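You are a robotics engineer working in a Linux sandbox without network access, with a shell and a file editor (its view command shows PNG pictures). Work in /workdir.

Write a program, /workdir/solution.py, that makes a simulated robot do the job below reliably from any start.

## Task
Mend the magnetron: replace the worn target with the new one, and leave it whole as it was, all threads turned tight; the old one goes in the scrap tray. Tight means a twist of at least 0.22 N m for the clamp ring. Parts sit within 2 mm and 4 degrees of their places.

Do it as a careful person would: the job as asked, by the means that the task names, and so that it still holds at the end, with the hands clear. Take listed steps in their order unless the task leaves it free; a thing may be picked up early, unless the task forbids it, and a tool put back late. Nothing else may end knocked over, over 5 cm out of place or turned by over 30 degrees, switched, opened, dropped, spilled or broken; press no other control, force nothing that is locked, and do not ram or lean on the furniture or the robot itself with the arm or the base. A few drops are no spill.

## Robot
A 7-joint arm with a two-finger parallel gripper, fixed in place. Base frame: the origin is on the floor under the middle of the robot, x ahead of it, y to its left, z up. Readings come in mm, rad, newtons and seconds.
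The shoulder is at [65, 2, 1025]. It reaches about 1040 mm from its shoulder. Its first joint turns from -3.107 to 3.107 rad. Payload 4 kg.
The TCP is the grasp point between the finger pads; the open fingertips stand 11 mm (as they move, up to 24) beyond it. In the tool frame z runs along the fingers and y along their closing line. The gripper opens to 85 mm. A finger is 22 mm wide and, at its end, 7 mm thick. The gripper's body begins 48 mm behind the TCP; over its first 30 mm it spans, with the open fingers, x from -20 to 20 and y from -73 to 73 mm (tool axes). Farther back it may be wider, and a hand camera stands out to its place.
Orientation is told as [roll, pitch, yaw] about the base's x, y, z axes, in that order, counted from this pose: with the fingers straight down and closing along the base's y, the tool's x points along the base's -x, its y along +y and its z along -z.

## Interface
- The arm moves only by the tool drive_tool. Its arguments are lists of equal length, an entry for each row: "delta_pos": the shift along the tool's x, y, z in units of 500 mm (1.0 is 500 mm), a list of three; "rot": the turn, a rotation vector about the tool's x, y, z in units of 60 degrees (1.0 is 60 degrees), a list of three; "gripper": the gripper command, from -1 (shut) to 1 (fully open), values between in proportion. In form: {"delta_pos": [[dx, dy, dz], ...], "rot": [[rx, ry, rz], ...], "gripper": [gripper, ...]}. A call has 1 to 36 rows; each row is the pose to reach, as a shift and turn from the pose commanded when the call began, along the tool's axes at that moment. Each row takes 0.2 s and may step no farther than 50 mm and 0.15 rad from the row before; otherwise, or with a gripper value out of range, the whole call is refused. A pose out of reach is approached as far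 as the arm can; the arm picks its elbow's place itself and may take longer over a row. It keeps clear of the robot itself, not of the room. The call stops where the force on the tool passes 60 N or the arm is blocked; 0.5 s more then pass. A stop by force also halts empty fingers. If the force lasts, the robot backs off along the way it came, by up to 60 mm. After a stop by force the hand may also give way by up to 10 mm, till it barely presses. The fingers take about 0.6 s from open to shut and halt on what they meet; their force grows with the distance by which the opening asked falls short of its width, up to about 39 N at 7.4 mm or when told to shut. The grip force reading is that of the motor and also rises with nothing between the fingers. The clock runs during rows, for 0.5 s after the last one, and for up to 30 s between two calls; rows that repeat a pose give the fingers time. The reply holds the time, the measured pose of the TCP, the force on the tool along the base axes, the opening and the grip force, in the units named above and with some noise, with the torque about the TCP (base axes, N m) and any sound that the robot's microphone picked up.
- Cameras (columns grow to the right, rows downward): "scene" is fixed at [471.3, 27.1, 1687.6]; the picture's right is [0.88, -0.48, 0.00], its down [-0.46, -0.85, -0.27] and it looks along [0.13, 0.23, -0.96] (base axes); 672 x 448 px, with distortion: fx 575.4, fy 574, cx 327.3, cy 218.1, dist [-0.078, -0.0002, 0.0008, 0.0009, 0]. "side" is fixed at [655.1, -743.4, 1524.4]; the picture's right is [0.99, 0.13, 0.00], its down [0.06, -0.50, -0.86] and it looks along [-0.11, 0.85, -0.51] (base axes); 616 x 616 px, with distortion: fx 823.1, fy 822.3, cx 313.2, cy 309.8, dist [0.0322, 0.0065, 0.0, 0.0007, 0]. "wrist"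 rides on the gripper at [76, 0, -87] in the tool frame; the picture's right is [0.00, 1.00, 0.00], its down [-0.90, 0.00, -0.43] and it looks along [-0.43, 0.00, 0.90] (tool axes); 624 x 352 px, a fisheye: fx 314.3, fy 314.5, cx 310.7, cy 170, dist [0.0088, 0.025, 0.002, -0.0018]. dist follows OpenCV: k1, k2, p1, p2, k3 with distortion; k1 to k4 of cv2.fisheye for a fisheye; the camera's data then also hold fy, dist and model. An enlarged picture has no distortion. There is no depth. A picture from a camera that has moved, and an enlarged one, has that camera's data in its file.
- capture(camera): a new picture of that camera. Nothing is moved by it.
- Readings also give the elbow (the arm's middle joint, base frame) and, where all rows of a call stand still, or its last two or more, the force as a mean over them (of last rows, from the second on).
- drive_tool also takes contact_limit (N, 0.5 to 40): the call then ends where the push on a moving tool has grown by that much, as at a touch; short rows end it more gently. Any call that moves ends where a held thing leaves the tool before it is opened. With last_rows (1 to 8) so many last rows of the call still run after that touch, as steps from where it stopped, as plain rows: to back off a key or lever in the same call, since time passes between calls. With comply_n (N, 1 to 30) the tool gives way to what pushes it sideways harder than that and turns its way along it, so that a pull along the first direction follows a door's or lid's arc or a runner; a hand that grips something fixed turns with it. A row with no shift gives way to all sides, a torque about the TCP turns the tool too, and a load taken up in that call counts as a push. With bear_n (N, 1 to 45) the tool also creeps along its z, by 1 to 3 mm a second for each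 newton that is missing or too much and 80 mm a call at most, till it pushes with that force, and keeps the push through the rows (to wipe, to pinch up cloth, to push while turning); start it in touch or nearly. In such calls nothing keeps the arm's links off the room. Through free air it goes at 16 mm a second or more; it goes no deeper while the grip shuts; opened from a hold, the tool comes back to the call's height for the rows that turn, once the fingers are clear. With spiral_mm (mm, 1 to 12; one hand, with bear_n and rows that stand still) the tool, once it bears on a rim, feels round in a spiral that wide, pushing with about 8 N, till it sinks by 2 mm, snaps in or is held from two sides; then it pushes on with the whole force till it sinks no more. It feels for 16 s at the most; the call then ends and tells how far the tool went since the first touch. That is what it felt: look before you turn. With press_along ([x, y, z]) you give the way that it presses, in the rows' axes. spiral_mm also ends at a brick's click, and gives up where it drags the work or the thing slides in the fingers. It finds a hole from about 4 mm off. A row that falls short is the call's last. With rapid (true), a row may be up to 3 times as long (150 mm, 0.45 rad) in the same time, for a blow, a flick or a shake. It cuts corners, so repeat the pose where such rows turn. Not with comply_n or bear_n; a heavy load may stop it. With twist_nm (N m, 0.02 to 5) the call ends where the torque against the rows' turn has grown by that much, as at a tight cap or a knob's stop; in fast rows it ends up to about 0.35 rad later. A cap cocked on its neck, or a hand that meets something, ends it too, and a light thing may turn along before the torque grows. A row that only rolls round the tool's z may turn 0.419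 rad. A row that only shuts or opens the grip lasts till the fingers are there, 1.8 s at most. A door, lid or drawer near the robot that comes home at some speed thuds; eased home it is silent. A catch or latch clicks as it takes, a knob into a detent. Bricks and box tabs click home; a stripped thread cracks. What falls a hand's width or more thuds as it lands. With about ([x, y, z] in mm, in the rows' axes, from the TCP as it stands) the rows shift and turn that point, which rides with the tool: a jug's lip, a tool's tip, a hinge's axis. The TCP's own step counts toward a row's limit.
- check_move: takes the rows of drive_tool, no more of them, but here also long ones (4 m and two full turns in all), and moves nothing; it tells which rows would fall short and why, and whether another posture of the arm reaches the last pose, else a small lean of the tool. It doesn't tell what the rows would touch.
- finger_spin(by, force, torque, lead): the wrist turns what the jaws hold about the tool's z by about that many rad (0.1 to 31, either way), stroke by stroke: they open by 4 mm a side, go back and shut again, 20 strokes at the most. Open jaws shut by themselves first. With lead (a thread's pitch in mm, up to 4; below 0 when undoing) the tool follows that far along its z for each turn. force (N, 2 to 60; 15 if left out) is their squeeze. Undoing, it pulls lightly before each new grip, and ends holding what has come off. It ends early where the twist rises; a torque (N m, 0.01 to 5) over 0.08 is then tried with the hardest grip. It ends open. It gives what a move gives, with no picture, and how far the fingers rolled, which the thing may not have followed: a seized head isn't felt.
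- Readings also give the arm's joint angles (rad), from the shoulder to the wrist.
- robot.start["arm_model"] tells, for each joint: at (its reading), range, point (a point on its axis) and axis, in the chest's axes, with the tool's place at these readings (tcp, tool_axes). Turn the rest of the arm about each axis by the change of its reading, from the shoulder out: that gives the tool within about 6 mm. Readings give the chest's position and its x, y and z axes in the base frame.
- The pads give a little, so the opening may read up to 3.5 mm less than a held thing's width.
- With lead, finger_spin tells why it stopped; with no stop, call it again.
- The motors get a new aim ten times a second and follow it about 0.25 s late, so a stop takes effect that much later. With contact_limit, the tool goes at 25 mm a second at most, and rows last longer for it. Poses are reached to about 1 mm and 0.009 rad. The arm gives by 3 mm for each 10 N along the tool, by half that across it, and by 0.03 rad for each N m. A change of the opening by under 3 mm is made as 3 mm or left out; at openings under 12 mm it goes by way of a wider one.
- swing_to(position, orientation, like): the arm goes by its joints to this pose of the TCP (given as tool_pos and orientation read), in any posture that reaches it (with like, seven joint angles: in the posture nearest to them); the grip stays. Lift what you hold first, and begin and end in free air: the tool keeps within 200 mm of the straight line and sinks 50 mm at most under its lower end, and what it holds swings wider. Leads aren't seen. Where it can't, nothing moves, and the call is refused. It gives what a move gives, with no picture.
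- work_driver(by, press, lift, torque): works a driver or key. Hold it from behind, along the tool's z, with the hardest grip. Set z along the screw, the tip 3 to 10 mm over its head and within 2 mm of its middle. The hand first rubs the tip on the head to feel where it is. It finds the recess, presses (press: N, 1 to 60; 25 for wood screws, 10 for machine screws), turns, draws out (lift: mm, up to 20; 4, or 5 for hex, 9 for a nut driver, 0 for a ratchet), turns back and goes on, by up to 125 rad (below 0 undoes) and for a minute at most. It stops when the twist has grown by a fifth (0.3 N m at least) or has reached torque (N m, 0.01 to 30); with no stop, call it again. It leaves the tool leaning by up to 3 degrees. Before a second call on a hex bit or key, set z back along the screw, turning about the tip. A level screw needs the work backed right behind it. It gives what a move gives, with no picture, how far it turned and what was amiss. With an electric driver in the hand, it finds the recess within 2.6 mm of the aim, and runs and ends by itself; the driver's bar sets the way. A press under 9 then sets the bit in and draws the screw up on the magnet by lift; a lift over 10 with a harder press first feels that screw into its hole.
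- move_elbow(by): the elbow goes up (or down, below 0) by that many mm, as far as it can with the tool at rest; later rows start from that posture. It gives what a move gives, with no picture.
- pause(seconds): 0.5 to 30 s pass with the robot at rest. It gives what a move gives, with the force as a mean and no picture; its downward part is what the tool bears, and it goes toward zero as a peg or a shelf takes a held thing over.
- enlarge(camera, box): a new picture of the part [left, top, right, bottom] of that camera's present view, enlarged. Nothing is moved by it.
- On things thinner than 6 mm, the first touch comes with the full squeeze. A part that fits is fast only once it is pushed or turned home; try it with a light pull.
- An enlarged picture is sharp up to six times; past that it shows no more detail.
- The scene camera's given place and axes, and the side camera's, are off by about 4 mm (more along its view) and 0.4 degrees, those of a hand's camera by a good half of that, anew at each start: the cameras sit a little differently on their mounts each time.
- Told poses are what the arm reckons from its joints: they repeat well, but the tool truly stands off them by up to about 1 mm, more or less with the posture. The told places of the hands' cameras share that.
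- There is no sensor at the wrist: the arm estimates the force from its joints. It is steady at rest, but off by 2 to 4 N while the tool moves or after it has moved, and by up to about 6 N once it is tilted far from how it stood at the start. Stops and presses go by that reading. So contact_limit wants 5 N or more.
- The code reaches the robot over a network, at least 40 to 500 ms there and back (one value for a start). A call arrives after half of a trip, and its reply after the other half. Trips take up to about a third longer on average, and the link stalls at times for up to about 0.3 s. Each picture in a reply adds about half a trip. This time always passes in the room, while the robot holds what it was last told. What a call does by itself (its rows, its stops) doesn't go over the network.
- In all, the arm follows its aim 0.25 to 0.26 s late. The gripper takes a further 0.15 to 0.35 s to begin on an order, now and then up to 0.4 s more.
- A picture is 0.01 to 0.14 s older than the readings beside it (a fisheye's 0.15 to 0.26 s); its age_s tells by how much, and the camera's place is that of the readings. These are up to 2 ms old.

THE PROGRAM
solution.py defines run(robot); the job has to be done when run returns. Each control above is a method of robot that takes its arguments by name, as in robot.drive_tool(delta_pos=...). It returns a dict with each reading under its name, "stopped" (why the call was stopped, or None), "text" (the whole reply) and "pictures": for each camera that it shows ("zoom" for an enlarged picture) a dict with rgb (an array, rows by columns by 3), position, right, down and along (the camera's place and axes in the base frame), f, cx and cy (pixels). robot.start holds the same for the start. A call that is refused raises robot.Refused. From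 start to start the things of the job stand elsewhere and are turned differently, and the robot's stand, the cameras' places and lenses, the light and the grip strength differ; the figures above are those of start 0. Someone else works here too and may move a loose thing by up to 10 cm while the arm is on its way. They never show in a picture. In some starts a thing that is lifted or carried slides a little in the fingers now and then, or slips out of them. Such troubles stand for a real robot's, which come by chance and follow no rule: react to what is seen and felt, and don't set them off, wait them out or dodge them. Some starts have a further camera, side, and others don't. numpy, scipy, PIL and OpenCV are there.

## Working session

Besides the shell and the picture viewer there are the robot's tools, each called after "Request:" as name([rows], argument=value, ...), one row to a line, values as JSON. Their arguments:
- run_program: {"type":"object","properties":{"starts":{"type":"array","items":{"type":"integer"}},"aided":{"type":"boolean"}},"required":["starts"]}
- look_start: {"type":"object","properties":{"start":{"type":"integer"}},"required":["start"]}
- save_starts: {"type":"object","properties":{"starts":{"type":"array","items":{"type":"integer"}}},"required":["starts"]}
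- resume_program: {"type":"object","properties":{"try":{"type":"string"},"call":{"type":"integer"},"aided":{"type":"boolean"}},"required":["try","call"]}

Start 0 reads:
clock: 0.0
tool_pos: [374.8, 34.3, 1124.6]
orientation: [0.0, 0.0, 0.002]
force: [0.1, -0.1, 0.0]
torque: [0.0, 0.02, 0.0]
finger_gap: 85.2
finger_force: 0.1
joint angles: [1.861, -0.368, 1.309, 1.628, 0.356, 1.611, 2.587]
elbow: [111.0, -137.0, 1420.0]
chest position: [0.1, 0.0, 1024.7]
chest axes: [[1.0, 0.0004, 0.0], [-0.0004, 1.0, 0.0], [0.0, 0.0, 1.0]]
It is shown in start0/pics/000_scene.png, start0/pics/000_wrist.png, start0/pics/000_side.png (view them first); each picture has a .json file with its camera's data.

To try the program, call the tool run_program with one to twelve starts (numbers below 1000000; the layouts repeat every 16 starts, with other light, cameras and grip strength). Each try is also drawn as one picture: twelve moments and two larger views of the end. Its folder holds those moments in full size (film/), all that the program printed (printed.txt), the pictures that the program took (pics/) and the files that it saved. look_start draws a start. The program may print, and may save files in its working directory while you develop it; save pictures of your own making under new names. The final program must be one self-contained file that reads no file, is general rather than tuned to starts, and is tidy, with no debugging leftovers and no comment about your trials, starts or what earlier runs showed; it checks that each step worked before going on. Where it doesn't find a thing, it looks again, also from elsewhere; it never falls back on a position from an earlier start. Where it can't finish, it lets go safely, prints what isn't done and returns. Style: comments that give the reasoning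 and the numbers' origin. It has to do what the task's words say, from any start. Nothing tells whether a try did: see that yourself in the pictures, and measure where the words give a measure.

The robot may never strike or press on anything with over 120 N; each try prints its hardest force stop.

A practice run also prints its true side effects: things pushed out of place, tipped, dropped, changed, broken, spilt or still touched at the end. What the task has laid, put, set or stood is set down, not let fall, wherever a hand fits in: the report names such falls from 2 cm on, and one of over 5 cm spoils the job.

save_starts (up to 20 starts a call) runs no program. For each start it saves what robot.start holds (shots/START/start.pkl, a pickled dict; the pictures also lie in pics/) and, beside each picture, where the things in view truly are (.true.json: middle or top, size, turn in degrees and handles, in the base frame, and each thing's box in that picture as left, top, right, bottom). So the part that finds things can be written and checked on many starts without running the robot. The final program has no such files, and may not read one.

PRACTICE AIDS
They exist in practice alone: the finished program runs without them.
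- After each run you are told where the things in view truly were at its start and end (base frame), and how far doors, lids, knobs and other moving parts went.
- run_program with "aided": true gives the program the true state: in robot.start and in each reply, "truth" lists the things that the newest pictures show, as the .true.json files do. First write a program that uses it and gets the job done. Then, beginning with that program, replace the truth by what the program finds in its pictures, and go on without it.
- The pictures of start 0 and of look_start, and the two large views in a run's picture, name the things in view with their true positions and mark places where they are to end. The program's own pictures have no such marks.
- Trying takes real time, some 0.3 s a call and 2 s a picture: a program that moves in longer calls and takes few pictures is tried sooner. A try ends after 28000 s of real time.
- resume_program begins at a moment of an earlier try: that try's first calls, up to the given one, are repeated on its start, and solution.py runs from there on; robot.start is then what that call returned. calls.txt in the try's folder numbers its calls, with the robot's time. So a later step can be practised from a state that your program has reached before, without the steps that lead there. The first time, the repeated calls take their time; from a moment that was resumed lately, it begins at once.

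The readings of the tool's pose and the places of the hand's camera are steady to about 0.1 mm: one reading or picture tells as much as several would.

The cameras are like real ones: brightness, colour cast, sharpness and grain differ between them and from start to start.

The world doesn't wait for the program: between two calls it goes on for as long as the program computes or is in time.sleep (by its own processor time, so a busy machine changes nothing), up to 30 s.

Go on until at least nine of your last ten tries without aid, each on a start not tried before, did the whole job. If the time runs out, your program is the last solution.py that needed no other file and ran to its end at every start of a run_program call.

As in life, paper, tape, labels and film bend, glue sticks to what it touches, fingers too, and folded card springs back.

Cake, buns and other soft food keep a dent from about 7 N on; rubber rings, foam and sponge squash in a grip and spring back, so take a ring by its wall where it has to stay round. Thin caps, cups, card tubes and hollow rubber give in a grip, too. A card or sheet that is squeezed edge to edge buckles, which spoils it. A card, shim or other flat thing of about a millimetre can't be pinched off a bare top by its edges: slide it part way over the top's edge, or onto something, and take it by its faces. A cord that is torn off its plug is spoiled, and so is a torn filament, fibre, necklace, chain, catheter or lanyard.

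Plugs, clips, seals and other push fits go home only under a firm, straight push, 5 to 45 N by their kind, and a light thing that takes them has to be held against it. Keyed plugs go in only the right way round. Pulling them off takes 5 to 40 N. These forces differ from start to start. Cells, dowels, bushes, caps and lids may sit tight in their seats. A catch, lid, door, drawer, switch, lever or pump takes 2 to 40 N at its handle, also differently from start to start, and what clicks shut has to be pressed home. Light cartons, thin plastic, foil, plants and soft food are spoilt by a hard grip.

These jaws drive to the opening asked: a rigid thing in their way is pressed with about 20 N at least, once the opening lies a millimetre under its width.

```bash
cd /workdir; ls -laR . | head -50; cat start0/pics/*.json; nproc; python3 -c "import cv2, scipy, numpy; print(cv2.__version__, scipy.__version__, numpy.__version__)"
```

```text
.:
total 16
drwxr-xr-x  4 agent agent 4096 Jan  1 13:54 .
drwxr-xr-x 22 root  root  4096 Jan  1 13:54 ..
drwxr-xr-x  2 agent agent 4096 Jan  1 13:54 pics
drwxr-xr-x  3 agent agent 4096 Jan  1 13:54 start0

./pics:
total 8
drwxr-xr-x 2 agent agent 4096 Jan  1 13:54 .
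drwxr-xr-x 4 agent agent 4096 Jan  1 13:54 ..

./start0:
total 12
drwxr-xr-x 3 agent agent 4096 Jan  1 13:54 .
drwxr-xr-x 4 agent agent 4096 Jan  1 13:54 ..
drwxr-xr-x 2 agent agent 4096 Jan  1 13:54 pics

./start0/pics:
total 1180
drwxr-xr-x 2 agent agent   4096 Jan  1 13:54 .
drwxr-xr-x 3 agent agent   4096 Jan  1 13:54 ..
-rw-r--r-- 1 agent agent    271 Jan  1  1970 000_scene.json
-rw-r--r-- 1 agent agent 397931 Jan  1  1970 000_scene.png
-rw-r--r-- 1 agent agent    268 Jan  1  1970 000_side.json
-rw-r--r-- 1 agent agent 488300 Jan  1  1970 000_side.png
-rw-r--r-- 1 agent agent    265 Jan  1  1970 000_wrist.json
-rw-r--r-- 1 agent agent 292125 Jan  1  1970 000_wrist.png
{"position": [471.3, 27.1, 1687.6], "right": [0.877, -0.4805, 0.0], "down": [-0.4631, -0.8453, -0.2663], "along": [0.128, 0.2336, -0.9639], "f": 575.4, "cx": 327.3, "cy": 218.1, "fy": 574.0, "dist": [-0.078, -0.0002, 0.0008, 0.0009, 0], "model": "radial", "age_s": 0.033}{"position": [655.1, -743.4, 1524.4], "right": [0.9918, 0.1276, 0.0], "down": [0.0649, -0.5044, -0.861], "along": [-0.1099, 0.854, -0.5085], "f": 823.1, "cx": 313.2, "cy": 309.8, "fy": 822.3, "dist": [0.0322, 0.0065, 0.0, 0.0007, 0], "model": "radial", "age_s": 0.031}{"position": [298.3, 34.3, 1212.0], "right": [-0.0, 1.0, -0.0017], "down": [0.9027, 0.0008, 0.4303], "along": [0.4303, -0.0016, -0.9027], "f": 314.3, "cx": 310.7, "cy": 170.0, "fy": 314.5, "dist": [0.0088, 0.025, 0.002, -0.0018], "model": "fisheye", "age_s": 0.207}2
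4.12.0 1.16.1 2.3.5
```

View /workdir/start0/pics/000_scene.png

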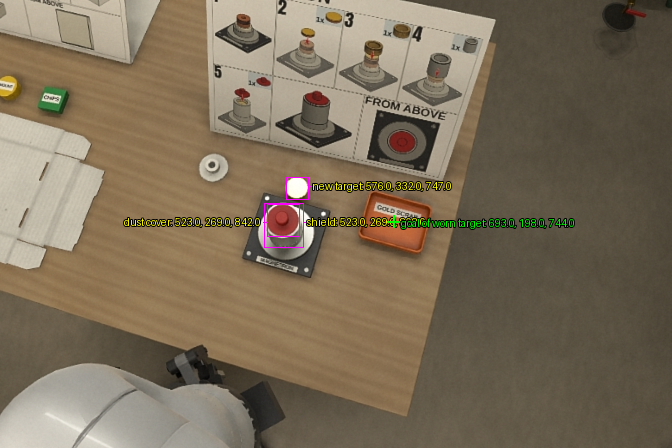

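View /workdir/start0/pics/000_wrist.png

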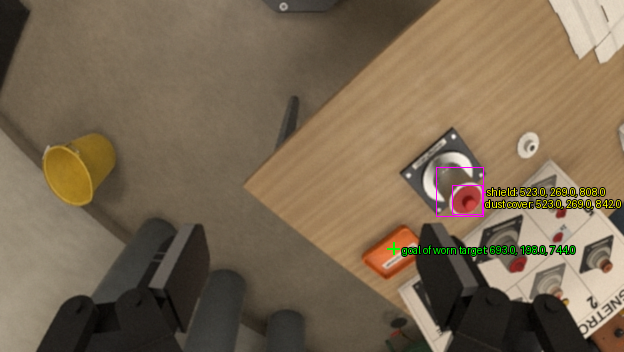

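View /workdir/start0/pics/000_side.png

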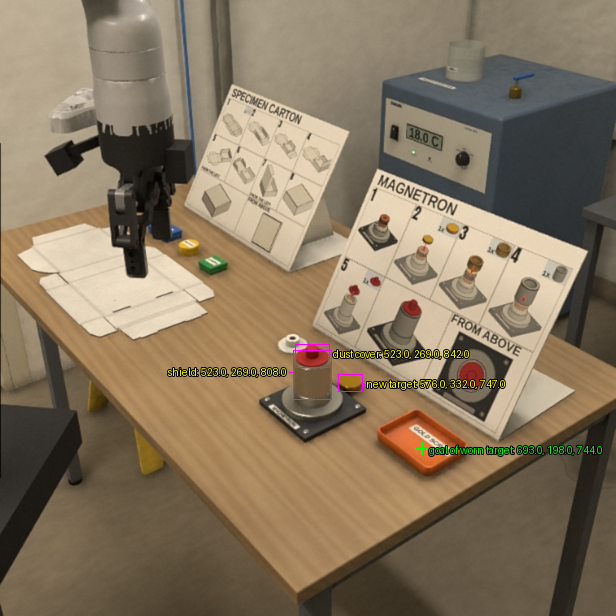

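Request:
save_starts(starts=[0,1,2,3,4,5,6,7,8,9,10,11,12,13,14,15])

```text
shots/0: start.pkl, pics/000_scene.true.json, pics/000_wrist.true.json, pics/000_side.true.json
shots/1: start.pkl, pics/000_scene.true.json, pics/000_wrist.true.json, pics/000_side.true.json
shots/2: start.pkl, pics/000_scene.true.json, pics/000_wrist.true.json, pics/000_side.true.json
shots/3: start.pkl, pics/000_scene.true.json, pics/000_wrist.true.json, pics/000_side.true.json
shots/4: start.pkl, pics/000_scene.true.json, pics/000_wrist.true.json, pics/000_side.true.json
shots/5: start.pkl, pics/000_scene.true.json, pics/000_wrist.true.json, pics/000_side.true.json
shots/6: start.pkl, pics/000_scene.true.json, pics/000_wrist.true.json, pics/000_side.true.json
shots/7: start.pkl, pics/000_scene.true.json, pics/000_wrist.true.json, pics/000_side.true.json
shots/8: start.pkl, pics/000_scene.true.json, pics/000_wrist.true.json, pics/000_side.true.json
shots/9: start.pkl, pics/000_scene.true.json, pics/000_wrist.true.json, pics/000_side.true.json
shots/10: start.pkl, pics/000_scene.true.json, pics/000_wrist.true.json, pics/000_side.true.json
shots/11: start.pkl, pics/000_scene.true.json, pics/000_wrist.true.json, pics/000_side.true.json
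shots/12: start.pkl, pics/000_scene.true.json, pics/000_wrist.true.json, pics/000_side.true.json
shots/13: start.pkl, pics/000_scene.true.json, pics/000_wrist.true.json, pics/000_side.true.json
shots/14: start.pkl, pics/000_scene.true.json, pics/000_wrist.true.json, pics/000_side.true.json
shots/15: start.pkl, pics/000_scene.true.json, pics/000_wrist.true.json, pics/000_side.true.json
```

```bash
cd /workdir; ls -R shots/0 shots/1; for i in 0 1 2; do cat shots/$i/pics/000_scene.true.json; echo; cat shots/$i/pics/000_side.true.json; echo; done; python3 -c "
import pickle
d=pickle.load(open('shots/0/start.pkl','rb'))
for k,v in d.items():
    if k=='pictures':
        for c,p in v.items(): print(c,{a:(b if a!='rgb' else b.shape) for a,b in p.items()})
    else: print(k,repr(v))
"
```

```text
shots/0:
pics
start.pkl

shots/0/pics:
000_scene.json
000_scene.png
000_scene.true.json
000_side.json
000_side.png
000_side.true.json
000_wrist.json
000_wrist.png
000_wrist.true.json

shots/1:
pics
start.pkl

shots/1/pics:
000_scene.json
000_scene.png
000_scene.true.json
000_side.json
000_side.png
000_side.true.json
000_wrist.json
000_wrist.png
000_wrist.true.json
{"time_s": 0.0, "things": [{"name": "new target", "centre": [576.0, 332.0, 747.0], "size": [38.0, 38.0, 14.0], "yaw": 24.0, "tilt": 0, "foot_top_z": [740.0, 754.0], "box": [286, 177, 308, 199]}, {"name": "shield", "centre": [523.0, 269.0, 808.0], "size": [56.0, 56.0, 55.0], "yaw": -45.0, "tilt": 0, "foot_top_z": [780.0, 835.0], "box": [264, 203, 303, 247]}, {"name": "dust cover", "centre": [523.0, 269.0, 842.0], "size": [50.0, 50.0, 24.0], "yaw": -45.0, "tilt": 0, "foot_top_z": [830.0, 854.0], "box": [267, 204, 299, 236]}, {"name": "scrap tray", "top": [693.0, 198.0, 744.0], "size": [100.0, 76.0], "yaw": -45.0}]}
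{"time_s": 0.0, "things": [{"name": "new target", "centre": [576.0, 332.0, 747.0], "size": [38.0, 38.0, 14.0], "yaw": 24.0, "tilt": 0, "foot_top_z": [740.0, 754.0], "box": [338, 374, 362, 391]}, {"name": "shield", "centre": [523.0, 269.0, 808.0], "size": [56.0, 56.0, 55.0], "yaw": -45.0, "tilt": 0, "foot_top_z": [780.0, 835.0], "box": [293, 350, 331, 399]}, {"name": "dust cover", "centre": [523.0, 269.0, 842.0], "size": [50.0, 50.0, 24.0], "yaw": -45.0, "tilt": 0, "foot_top_z": [830.0, 854.0], "box": [295, 344, 329, 367]}, {"name": "scrap tray", "top": [693.0, 198.0, 744.0], "size": [100.0, 76.0], "yaw": -45.0}]}
{"time_s": 0.0, "things": [{"name": "new target", "centre": [430.0, 504.0, 747.0], "size": [38.0, 38.0, 14.0], "yaw": -11.0, "tilt": 0, "foot_top_z": [740.0, 754.0], "box": [211, 204, 233, 226]}, {"name": "shield", "centre": [523.0, 340.0, 808.0], "size": [56.0, 56.0, 55.0], "yaw": -45.0, "tilt": 0, "foot_top_z": [780.0, 835.0], "box": [308, 210, 345, 256]}, {"name": "dust cover", "centre": [523.0, 340.0, 842.0], "size": [50.0, 50.0, 24.0], "yaw": -45.0, "tilt": 0, "foot_top_z": [830.0, 854.0], "box": [310, 212, 342, 242]}, {"name": "scrap tray", "top": [693.0, 269.0, 744.0], "size": [100.0, 76.0], "yaw": -45.0}, {"name": "scrap tray", "centre": [693.0, 269.0, 750.0], "size": [110.0, 85.0, 20.0], "yaw": -45.0, "tilt": 0, "foot_top_z": [740.0, 760.0], "box": [393, 185, 460, 235]}]}
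{"time_s": 0.0, "things": [{"name": "new target", "centre": [430.0, 504.0, 747.0], "size": [38.0, 38.0, 14.0], "yaw": -11.0, "tilt": 0, "foot_top_z": [740.0, 754.0], "box": [254, 347, 282, 368]}, {"name": "shield", "centre": [523.0, 340.0, 808.0], "size": [56.0, 56.0, 55.0], "yaw": -45.0, "tilt": 0, "foot_top_z": [780.0, 835.0], "box": [305, 372, 356, 439]}, {"name": "dust cover", "centre": [523.0, 340.0, 842.0], "size": [50.0, 50.0, 24.0], "yaw": -45.0, "tilt": 0, "foot_top_z": [830.0, 854.0], "box": [308, 366, 354, 398]}, {"name": "scrap tray", "top": [693.0, 269.0, 744.0], "size": [100.0, 76.0], "yaw": -45.0}, {"name": "scrap tray", "centre": [693.0, 269.0, 750.0], "size": [110.0, 85.0, 20.0], "yaw": -45.0, "tilt": 0, "foot_top_z": [740.0, 760.0], "box": [423, 447, 549, 547]}]}
{"time_s": 0.0, "things": [{"name": "new target", "centre": [400.0, 678.0, 747.0], "size": [38.0, 38.0, 14.0], "yaw": 170.0, "tilt": 0, "foot_top_z": [740.0, 754.0], "box": [211, 139, 231, 159]}, {"name": "shield", "centre": [452.0, 410.0, 808.0], "size": [56.0, 56.0, 55.0], "yaw": -45.0, "tilt": 0, "foot_top_z": [780.0, 835.0], "box": [321, 201, 354, 238]}, {"name": "dust cover", "centre": [452.0, 410.0, 842.0], "size": [50.0, 50.0, 24.0], "yaw": -45.0, "tilt": 0, "foot_top_z": [830.0, 854.0], "box": [324, 202, 353, 231]}, {"name": "scrap tray", "top": [622.0, 340.0, 744.0], "size": [100.0, 76.0], "yaw": -45.0}, {"name": "scrap tray", "centre": [622.0, 340.0, 750.0], "size": [110.0, 85.0, 20.0], "yaw": -45.0, "tilt": 0, "foot_top_z": [740.0, 760.0], "box": [396, 168, 456, 212]}]}
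{"time_s": 0.0, "things": [{"name": "new target", "centre": [400.0, 678.0, 747.0], "size": [38.0, 38.0, 14.0], "yaw": 170.0, "tilt": 0, "foot_top_z": [740.0, 754.0], "box": [336, 285, 358, 300]}, {"name": "shield", "centre": [452.0, 410.0, 808.0], "size": [56.0, 56.0, 55.0], "yaw": -45.0, "tilt": 0, "foot_top_z": [780.0, 835.0], "box": [292, 337, 335, 393]}, {"name": "dust cover", "centre": [452.0, 410.0, 842.0], "size": [50.0, 50.0, 24.0], "yaw": -45.0, "tilt": 0, "foot_top_z": [830.0, 854.0], "box": [295, 332, 333, 359]}, {"name": "scrap tray", "top": [622.0, 340.0, 744.0], "size": [100.0, 76.0], "yaw": -45.0}, {"name": "scrap tray", "centre": [622.0, 340.0, 750.0], "size": [110.0, 85.0, 20.0], "yaw": -45.0, "tilt": 0, "foot_top_z": [740.0, 760.0], "box": [369, 427, 471, 517]}]}
stopped None
text 'clock: 0.0\ntool_pos: [374.8, 34.3, 1124.6]\norientation: [0.0, 0.0, 0.002]\nforce: [0.1, -0.1, 0.0]\ntorque: [0.0, 0.02, 0.0]\nfinger_gap: 85.2\nfinger_force: 0.1\njoint angles: [1.861, -0.368, 1.309, 1.628, 0.356, 1.611, 2.587]\nelbow: [111.0, -137.0, 1420.0]\nchest position: [0.1, 0.0, 1024.7]\nchest axes: [[1.0, 0.0004, 0.0], [-0.0004, 1.0, 0.0], [0.0, 0.0, 1.0]]'
clock 0.0
tool_pos [374.8, 34.3, 1124.6]
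orientation [0.0, 0.0, 0.002]
force [0.1, -0.1, 0.0]
torque [0.0, 0.02, 0.0]
finger_gap 85.2
finger_force 0.1
joint angles [1.861, -0.368, 1.309, 1.628, 0.356, 1.611, 2.587]
elbow [111.0, -137.0, 1420.0]
chest position [0.1, 0.0, 1024.7]
chest axes [[1.0, 0.0004, 0.0], [-0.0004, 1.0, 0.0], [0.0, 0.0, 1.0]]
scene {'position': array([ 471.3,   27.1, 1687.6]), 'right': array([ 0.877 , -0.4805,  0.    ]), 'down': array([-0.4631, -0.8453, -0.2663]), 'along': array([ 0.128 ,  0.2336, -0.9639]), 'f': 575.4, 'cx': 327.3, 'cy': 218.1, 'fy': 574.0, 'dist': array([-0.078 , -0.0002,  0.0008,  0.0009,  0.    ]), 'model': 'radial', 'age_s': 0.033, 'rgb': (448, 672, 3)}
wrist {'position': array([ 298.3,   34.3, 1212. ]), 'right': array([-0.    ,  1.    , -0.0017]), 'down': array([9.027e-01, 8.000e-04, 4.303e-01]), 'along': array([ 0.4303, -0.0016, -0.9027]), 'f': 314.3, 'cx': 310.7, 'cy': 170.0, 'fy': 314.5, 'dist': array([ 0.0088,  0.025 ,  0.002 , -0.0018]), 'model': 'fisheye', 'age_s': 0.207, 'rgb': (352, 624, 3)}
side {'position': array([ 655.1, -743.4, 1524.4]), 'right': array([0.9918, 0.1276, 0.    ]), 'down': array([ 0.0649, -0.5044, -0.861 ]), 'along': array([-0.1099,  0.854 , -0.5085]), 'f': 823.1, 'cx': 313.2, 'cy': 309.8, 'fy': 822.3, 'dist': array([0.0322, 0.0065, 0.    , 0.0007, 0.    ]), 'model': 'radial', 'age_s': 0.031, 'rgb': (616, 616, 3)}
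arm_model {'at': [1.86122, -0.36826, 1.30847, 1.62874, 0.3557, 1.61059, 2.58605], 'range': [[-3.05433, 3.05433], [-2.19911, 2.19911], [-3.05433, 3.05433], [0.03491, 2.53073], [-3.05433, 3.05433], [-2.04204, 2.04204], [-3.05433, 3.05433]], 'point': [[60.0, 0.0, -128.4], [65.1, 1.5, 0.0], [93.0, -69.2, 196.3], [111.4, -136.7, 394.8], [285.1, -21.7, 405.1], [374.9, 34.3, 409.3], [374.7, 34.4, 241.8]], 'axis': [[0.0, 0.0, 1.0], [-0.9581, -0.2864, 0.0], [-0.1031, 0.3449, -0.933], [-0.5066, 0.789, 0.3477], [-0.8486, -0.5276, -0.0392], [-0.528, 0.8492, -0.0004], [0.0003, 0.0006, 1.0]], 'slides': [False, False, False, False, False, False, False], 'tcp': [374.7, 34.3, 99.8], 'tool_axes': [[-1.0, -0.0007, 0.0003], [-0.0007, 1.0, -0.0006], [-0.0003, -0.0006, -1.0]]}
```

```bash
cd /workdir; mkdir -p tmp; python3 -c "
import pickle,json,cv2,numpy as np
ims=[]
for i in range(16):
    d=pickle.load(open(f'shots/{i}/start.pkl','rb'))
    t=json.load(open(f'shots/{i}/pics/000_scene.true.json'))
    print(i,d['tool_pos'],d['orientation'],d['chest position'],list(d['pictures']),d['pictures']['scene']['position'],d['joint angles'])
    print('    ',[(x['name'],x.get('centre',x.get('top')),x['yaw']) for x in t['things']])
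    ims.append(cv2.resize(d['pictures']['scene']['rgb'][:,:,::-1],(672,448)))
for k in range(4):
    a=ims[k*4:k*4+4]
    cv2.imwrite(f'tmp/sc{k}.png',np.vstack([np.hstack(a[:2]),np.hstack(a[2:])]))
"
```

```text
0 [374.8, 34.3, 1124.6] [0.0, 0.0, 0.002] [0.1, 0.0, 1024.7] ['scene', 'wrist', 'side'] [ 471.3   27.1 1687.6] [1.861, -0.368, 1.309, 1.628, 0.356, 1.611, 2.587]
     [('new target', [576.0, 332.0, 747.0], 24.0), ('shield', [523.0, 269.0, 808.0], -45.0), ('dust cover', [523.0, 269.0, 842.0], -45.0), ('scrap tray', [693.0, 198.0, 744.0], -45.0)]
1 [451.0, 88.2, 1061.7] [-0.001, 0.0, 0.002] [0.1, -0.0, 1024.6] ['scene', 'wrist', 'side'] [ 299.7  107.2 1664.1] [-0.564, 0.443, -1.18, 1.527, 0.412, 1.447, 2.51]
     [('new target', [430.0, 504.0, 747.0], -11.0), ('shield', [523.0, 340.0, 808.0], -45.0), ('dust cover', [523.0, 340.0, 842.0], -45.0), ('scrap tray', [693.0, 269.0, 744.0], -45.0), ('scrap tray', [693.0, 269.0, 750.0], -45.0)]
2 [481.8, 251.5, 1043.9] [0.0, 0.0, 0.0] [0.0, -0.1, 1024.8] ['scene', 'wrist', 'side'] [ 314.2  299.6 1709.6] [0.3, 0.476, -0.393, 1.279, 0.18, 1.419, 2.463]
     [('new target', [400.0, 678.0, 747.0], 170.0), ('shield', [452.0, 410.0, 808.0], -45.0), ('dust cover', [452.0, 410.0, 842.0], -45.0), ('scrap tray', [622.0, 340.0, 744.0], -45.0), ('scrap tray', [622.0, 340.0, 750.0], -45.0)]
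3 [433.9, 327.3, 1063.7] [0.0, 0.0, 0.002] [0.1, -0.1, 1024.6] ['scene', 'wrist', 'side'] [   5.3  303.  2037.6] [0.696, 0.454, -0.033, 1.215, 0.014, 1.475, 2.414]
     [('new target', [299.0, 630.0, 747.0], -99.0), ('shield', [417.0, 446.0, 808.0], -45.0), ('dust cover', [417.0, 446.0, 842.0], -45.0), ('scrap tray', [587.0, 375.0, 744.0], -45.0), ('scrap tray', [587.0, 375.0, 750.0], -45.0)]
4 [390.4, 242.2, 1108.2] [-0.002, 0.0, 0.002] [0.0, 0.0, 1024.7] ['scene', 'wrist', 'side'] [ 405.9  143.  1722.3] [0.478, 0.241, -0.204, 1.386, 0.051, 1.52, 2.464]
     [('new target', [537.0, 471.0, 747.0], -162.0), ('shield', [488.0, 304.0, 808.0], -45.0), ('dust cover', [488.0, 304.0, 842.0], -45.0), ('scrap tray', [658.0, 234.0, 744.0], -45.0)]
5 [453.3, 78.4, 1058.0] [0.0, -0.002, 0.002] [-0.1, -0.3, 1025.0] ['scene', 'wrist', 'side'] [  58.1  403.7 2030.3] [-0.595, 0.452, -1.194, 1.538, 0.422, 1.44, 2.522]
     [('new target', [559.0, 415.0, 748.0], -131.0), ('shield', [523.0, 481.0, 808.0], -45.0), ('dust cover', [523.0, 481.0, 842.0], -45.0), ('scrap tray', [693.0, 410.0, 744.0], -45.0)]
6 [423.1, 179.7, 1053.3] [0.0, 0.0, 0.002] [0.1, -0.0, 1024.7] ['scene', 'wrist', 'side'] [ 636.1   54.  1695.2] [-0.105, 0.326, -0.771, 1.541, 0.23, 1.368, 2.456]
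     [('new target', [578.0, 312.0, 747.0], 31.0), ('shield', [594.0, 410.0, 808.0], -45.0), ('dust cover', [594.0, 410.0, 842.0], -45.0), ('scrap tray', [764.0, 340.0, 744.0], -45.0)]
7 [308.8, 340.5, 1062.3] [0.0, 0.0, 0.0] [-0.2, -0.0, 1024.8] ['scene', 'wrist', 'side'] [ 295.4   80.7 1723. ] [0.93, 0.272, -0.007, 1.485, 0.002, 1.384, 2.203]Traceback (most recent call last):
  File "<string>", line 8, in <module>
    print('    ',[(x['name'],x.get('centre',x.get('top')),x['yaw']) for x in t['things']])
                                                          ~^^^^^^^
KeyError: 'yaw'
```

View /workdir/tmp/sc0.png

```text
The path /workdir/tmp/sc0.png does not exist. Please provide a valid path.
```

View /workdir/tmp/sc1.png

```text
The path /workdir/tmp/sc1.png does not exist. Please provide a valid path.
```

View /workdir/tmp/sc2.png

```text
The path /workdir/tmp/sc2.png does not exist. Please provide a valid path.
```

View /workdir/tmp/sc3.png

```text
The path /workdir/tmp/sc3.png does not exist. Please provide a valid path.
```

```bash
cd /workdir; mkdir -p tmp; cat shots/7/pics/000_scene.true.json; python3 -c "
import pickle,json,cv2,numpy as np
ims=[]
for i in range(16):
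    d=pickle.load(open(f'shots/{i}/start.pkl','rb'))
    t=json.load(open(f'shots/{i}/pics/000_scene.true.json'))
    print(i,d['tool_pos'],d['orientation'],d['chest position'],list(d['pictures']),d['pictures']['scene']['position'],d['pictures']['scene']['rgb'].shape)
    print('    ',[(x['name'],x.get('centre',x.get('top')),x.get('yaw'),x.get('size')) for x in t['things']])
    ims.append(cv2.resize(d['pictures']['scene']['rgb'][:,:,::-1],(672,448)))
for k in range(4):
    a=ims[k*4:k*4+4]
    cv2.imwrite(f'tmp/sc{k}.png',np.vstack([np.hstack(a[:2]),np.hstack(a[2:])]))
"
```

```text
{"time_s": 0.0, "things": [{"name": "new target", "centre": [400.0, 317.0, 748.0], "size": [38.0, 38.0, 14.0], "yaw": 146.0, "tilt": 16, "foot_top_z": [735.0, 761.0], "box": [271, 232, 292, 253]}, {"name": "shield", "centre": [453.0, 269.0, 808.0], "size": [56.0, 56.0, 55.0], "yaw": -45.0, "tilt": 0, "foot_top_z": [780.0, 835.0], "box": [303, 214, 338, 254]}, {"name": "dust cover", "centre": [453.0, 269.0, 842.0], "size": [50.0, 50.0, 24.0], "yaw": -45.0, "tilt": 0, "foot_top_z": [830.0, 854.0], "box": [306, 216, 335, 244]}, {"name": "scrap tray", "top": [622.0, 198.0, 744.0], "size": [100.0, 76.0], "yaw": -45.0}, {"name": "white specimen carton inner wall", "centre": [153.0, 490.0, 741.0], "handles": [[164.0, 479.0, 741.0]], "moves": "turns", "axis": [-0.71, -0.71, 0.0], "pivot": [137.0, 507.0, 741.0], "now": 0.0, "shut_open": [90.0, 0.0]}, {"name": "white specimen carton wall top", "centre": [134.0, 509.0, 741.0], "moves": "turns", "axis": [-0.71, -0.71, 0.0], "pivot": [132.0, 512.0, 741.0], "now": 0.0, "shut_open": [90.0, 0.0]}, {"name": "white specimen carton front wall", "centre": [115.0, 529.0, 741.0], "moves": "turns", "axis": [-0.71, -0.71, 0.0], "pivot": [98.0, 546.0, 741.0], "now":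 -0.0, "shut_open": [90.0, 0.0]}, {"name": "white specimen carton right front ear", "centre": [191.0, 602.0, 741.0], "handles": [[204.0, 583.0, 741.0]], "moves": "turns", "axis": [-0.71, -0.71, 0.0], "pivot": [171.0, 623.0, 741.0], "now": -0.0, "shut_open": [90.0, 0.0]}, {"name": "white specimen carton left front ear", "centre": [41.0, 453.0, 741.0], "handles": [[64.0, 444.0, 741.0]], "moves": "turns", "axis": [-0.71, -0.71, 0.0], "pivot": [20.0, 473.0, 741.0], "now": -0.0, "shut_open": [90.0, 0.0]}]}0 [374.8, 34.3, 1124.6] [0.0, 0.0, 0.002] [0.1, 0.0, 1024.7] ['scene', 'wrist', 'side'] [ 471.3   27.1 1687.6] (448, 672, 3)
     [('new target', [576.0, 332.0, 747.0], 24.0, [38.0, 38.0, 14.0]), ('shield', [523.0, 269.0, 808.0], -45.0, [56.0, 56.0, 55.0]), ('dust cover', [523.0, 269.0, 842.0], -45.0, [50.0, 50.0, 24.0]), ('scrap tray', [693.0, 198.0, 744.0], -45.0, [100.0, 76.0])]
1 [451.0, 88.2, 1061.7] [-0.001, 0.0, 0.002] [0.1, -0.0, 1024.6] ['scene', 'wrist', 'side'] [ 299.7  107.2 1664.1] (448, 672, 3)
     [('new target', [430.0, 504.0, 747.0], -11.0, [38.0, 38.0, 14.0]), ('shield', [523.0, 340.0, 808.0], -45.0, [56.0, 56.0, 55.0]), ('dust cover', [523.0, 340.0, 842.0], -45.0, [50.0, 50.0, 24.0]), ('scrap tray', [693.0, 269.0, 744.0], -45.0, [100.0, 76.0]), ('scrap tray', [693.0, 269.0, 750.0], -45.0, [110.0, 85.0, 20.0])]
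2 [481.8, 251.5, 1043.9] [0.0, 0.0, 0.0] [0.0, -0.1, 1024.8] ['scene', 'wrist', 'side'] [ 314.2  299.6 1709.6] (448, 672, 3)
     [('new target', [400.0, 678.0, 747.0], 170.0, [38.0, 38.0, 14.0]), ('shield', [452.0, 410.0, 808.0], -45.0, [56.0, 56.0, 55.0]), ('dust cover', [452.0, 410.0, 842.0], -45.0, [50.0, 50.0, 24.0]), ('scrap tray', [622.0, 340.0, 744.0], -45.0, [100.0, 76.0]), ('scrap tray', [622.0, 340.0, 750.0], -45.0, [110.0, 85.0, 20.0])]
3 [433.9, 327.3, 1063.7] [0.0, 0.0, 0.002] [0.1, -0.1, 1024.6] ['scene', 'wrist', 'side'] [   5.3  303.  2037.6] (448, 672, 3)
     [('new target', [299.0, 630.0, 747.0], -99.0, [38.0, 38.0, 14.0]), ('shield', [417.0, 446.0, 808.0], -45.0, [56.0, 56.0, 55.0]), ('dust cover', [417.0, 446.0, 842.0], -45.0, [50.0, 50.0, 24.0]), ('scrap tray', [587.0, 375.0, 744.0], -45.0, [100.0, 76.0]), ('scrap tray', [587.0, 375.0, 750.0], -45.0, [110.0, 85.0, 20.0])]
4 [390.4, 242.2, 1108.2] [-0.002, 0.0, 0.002] [0.0, 0.0, 1024.7] ['scene', 'wrist', 'side'] [ 405.9  143.  1722.3] (448, 672, 3)
     [('new target', [537.0, 471.0, 747.0], -162.0, [38.0, 38.0, 14.0]), ('shield', [488.0, 304.0, 808.0], -45.0, [56.0, 56.0, 55.0]), ('dust cover', [488.0, 304.0, 842.0], -45.0, [50.0, 50.0, 24.0]), ('scrap tray', [658.0, 234.0, 744.0], -45.0, [100.0, 76.0])]
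5 [453.3, 78.4, 1058.0] [0.0, -0.002, 0.002] [-0.1, -0.3, 1025.0] ['scene', 'wrist', 'side'] [  58.1  403.7 2030.3] (448, 672, 3)
     [('new target', [559.0, 415.0, 748.0], -131.0, [38.0, 38.0, 14.0]), ('shield', [523.0, 481.0, 808.0], -45.0, [56.0, 56.0, 55.0]), ('dust cover', [523.0, 481.0, 842.0], -45.0, [50.0, 50.0, 24.0]), ('scrap tray', [693.0, 410.0, 744.0], -45.0, [100.0, 76.0])]
6 [423.1, 179.7, 1053.3] [0.0, 0.0, 0.002] [0.1, -0.0, 1024.7] ['scene', 'wrist', 'side'] [ 636.1   54.  1695.2] (448, 672, 3)
     [('new target', [578.0, 312.0, 747.0], 31.0, [38.0, 38.0, 14.0]), ('shield', [594.0, 410.0, 808.0], -45.0, [56.0, 56.0, 55.0]), ('dust cover', [594.0, 410.0, 842.0], -45.0, [50.0, 50.0, 24.0]), ('scrap tray', [764.0, 340.0, 744.0], -45.0, [100.0, 76.0])]
7 [308.8, 340.5, 1062.3] [0.0, 0.0, 0.0] [-0.2, -0.0, 1024.8] ['scene', 'wrist', 'side'] [ 295.4   80.7 1723. ] (448, 672, 3)
     [('new target', [400.0, 317.0, 748.0], 146.0, [38.0, 38.0, 14.0]), ('shield', [453.0, 269.0, 808.0], -45.0, [56.0, 56.0, 55.0]), ('dust cover', [453.0, 269.0, 842.0], -45.0, [50.0, 50.0, 24.0]), ('scrap tray', [622.0, 198.0, 744.0], -45.0, [100.0, 76.0]), ('white specimen carton inner wall', [153.0, 490.0, 741.0], None, None), ('white specimen carton wall top', [134.0, 509.0, 741.0], None, None), ('white specimen carton front wall', [115.0, 529.0, 741.0], None, None), ('white specimen carton right front ear', [191.0, 602.0, 741.0], None, None), ('white specimen carton left front ear', [41.0, 453.0, 741.0], None, None)]
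8 [216.6, 360.0, 1076.2] [0.0, 0.0, 0.0] [-0.0, -0.0, 1025.0] ['scene', 'wrist', 'side'] [ 465.4  119.3 1698.6] (448, 672, 3)
     [('new target', [516.0, 489.0, 747.0], 167.0, [38.0, 38.0, 14.0]), ('shield', [559.0, 375.0, 808.0], -45.0, [56.0, 56.0, 55.0]), ('dust cover', [559.0, 375.0, 842.0], -45.0, [50.0, 50.0, 24.0]), ('scrap tray', [728.0, 304.0, 744.0], -45.0, [100.0, 76.0]), ('white specimen carton left front ear', [148.0, 559.0, 741.0], None, None), ('white specimen carton inner wall', [259.0, 596.0, 741.0], None, None), ('white specimen carton wall top', [240.0, 615.0, 741.0], None, None), ('white specimen carton front wall', [221.0, 635.0, 741.0], None, None)]
9 [105.3, 407.0, 1085.8] [0.001, 0.0, 0.0] [-0.0, 0.1, 1025.0] ['scene', 'wrist', 'side'] [ 249.4  148.6 1705.7] (448, 672, 3)
     [('new target', [378.0, 561.0, 747.0], -87.0, [38.0, 38.0, 14.0]), ('shield', [488.0, 375.0, 808.0], -45.0, [56.0, 56.0, 55.0]), ('dust cover', [488.0, 375.0, 842.0], -45.0, [50.0, 50.0, 24.0]), ('scrap tray', [658.0, 304.0, 744.0], -45.0, [100.0, 76.0]), ('white specimen carton left front ear', [77.0, 559.0, 741.0], None, None), ('white specimen carton inner wall', [189.0, 596.0, 741.0], None, None), ('white specimen carton wall top', [170.0, 615.0, 741.0], None, None), ('white specimen carton front wall', [150.0, 635.0, 741.0], None, None), ('white specimen carton left side', [1.0, 635.0, 741.0], None, None)]
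10 [441.1, 130.4, 1072.9] [0.0, 0.0, 0.0] [-0.0, -0.2, 1024.7] ['scene', 'wrist', 'side'] [ 392.8 -171.1 1706.2] (448, 672, 3)
     [('new target', [579.0, -108.0, 748.0], 65.0, [38.0, 38.0, 14.0]), ('shield', [560.0, -30.0, 808.0], -90.0, [56.0, 56.0, 55.0]), ('dust cover', [560.0, -30.0, 842.0], -90.0, [50.0, 50.0, 24.0]), ('scrap tray', [630.0, -200.0, 744.0], -90.0, [100.0, 76.0]), ('white specimen carton inner wall', [505.0, 338.0, 741.0], None, None), ('white specimen carton wall top', [505.0, 365.0, 741.0], None, None), ('white specimen carton left front ear', [400.0, 391.0, 741.0], None, None), ('white specimen carton front wall', [505.0, 392.0, 741.0], None, None)]
11 [394.6, 207.9, 1137.0] [0.0, -0.002, 0.002] [-0.2, 0.1, 1024.9] ['scene', 'wrist', 'side'] [ 203.2  306.7 1696.9] (448, 672, 3)
     [('new target', [344.0, 492.0, 747.0], 0.0, [38.0, 38.0, 14.0]), ('shield', [417.0, 375.0, 808.0], -45.0, [56.0, 56.0, 55.0]), ('dust cover', [417.0, 375.0, 842.0], -45.0, [50.0, 50.0, 24.0]), ('scrap tray', [587.0, 304.0, 744.0], -45.0, [100.0, 76.0]), ('scrap tray', [587.0, 304.0, 750.0], -45.0, [110.0, 85.0, 20.0])]
12 [443.5, 236.0, 1113.7] [0.0, -0.002, -0.002] [-0.2, -0.1, 1024.7] ['scene', 'wrist', 'side'] [ 365.2  455.6 1718.2] (448, 672, 3)
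     [('new target', [469.0, 422.0, 748.0], 106.0, [38.0, 38.0, 14.0]), ('shield', [452.0, 340.0, 808.0], -45.0, [56.0, 56.0, 55.0]), ('dust cover', [452.0, 340.0, 842.0], -45.0, [50.0, 50.0, 24.0]), ('scrap tray', [622.0, 269.0, 744.0], -45.0, [100.0, 76.0]), ('scrap tray', [622.0, 269.0, 750.0], -45.0, [110.0, 85.0, 20.0])]
13 [459.2, 25.2, 1115.0] [0.0, -0.002, 0.0] [-0.1, 0.1, 1025.0] ['scene', 'wrist', 'side'] [ 592.4  263.5 1724.8] (448, 672, 3)
     [('new target', [410.0, 504.0, 747.0], 59.0, [38.0, 38.0, 14.0]), ('shield', [488.0, 304.0, 808.0], -45.0, [56.0, 56.0, 55.0]), ('dust cover', [488.0, 304.0, 842.0], -45.0, [50.0, 50.0, 24.0]), ('scrap tray', [658.0, 234.0, 744.0], -45.0, [100.0, 76.0])]
14 [237.6, 401.5, 1036.4] [0.0, 0.0, 0.0] [0.2, 0.1, 1024.9] ['scene', 'wrist', 'side'] [ 273.7   74.  1652. ] (448, 672, 3)
     [('new target', [397.0, 400.0, 747.0], -172.0, [38.0, 38.0, 14.0]), ('shield', [452.0, 340.0, 808.0], -45.0, [56.0, 56.0, 55.0]), ('dust cover', [452.0, 340.0, 842.0], -45.0, [50.0, 50.0, 24.0]), ('scrap tray', [500.0, 477.0, 744.0], 41.0, [100.0, 76.0]), ('white specimen carton inner wall', [153.0, 561.0, 741.0], None, None), ('white specimen carton wall top', [134.0, 580.0, 741.0], None, None), ('white specimen carton left front ear', [41.0, 524.0, 741.0], None, None), ('white specimen carton front wall', [115.0, 599.0, 741.0], None, None), ('scrap tray', [500.0, 477.0, 750.0], 41.0, [110.0, 85.0, 20.0]), ('white specimen carton right front ear', [190.0, 673.0, 741.0], None, None), ('white specimen carton left side', [-35.0, 599.0, 741.0], None, None), ('white specimen carton', [40.0, 674.0, 741.0], 45.0, [163.0, 163.0, 3.0])]
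15 [168.6, 335.9, 1101.9] [0.002, -0.002, 0.007] [-0.0, -0.0, 1024.8] ['scene', 'wrist', 'side'] [ 270.1  122.1 1711.4] (448, 672, 3)
     [('new target', [455.0, 531.0, 747.0], 24.0, [38.0, 38.0, 14.0]), ('shield', [558.0, 304.0, 808.0], -45.0, [56.0, 56.0, 55.0]), ('dust cover', [558.0, 304.0, 842.0], -45.0, [50.0, 50.0, 24.0]), ('scrap tray', [728.0, 234.0, 744.0], -45.0, [100.0, 76.0]), ('white specimen carton left front ear', [147.0, 488.0, 741.0], None, None), ('white specimen carton inner wall', [259.0, 526.0, 741.0], None, None), ('white specimen carton wall top', [240.0, 545.0, 741.0], None, None), ('white specimen carton front wall', [221.0, 564.0, 741.0], None, None), ('white specimen carton left side', [71.0, 564.0, 741.0], None, None)]
```

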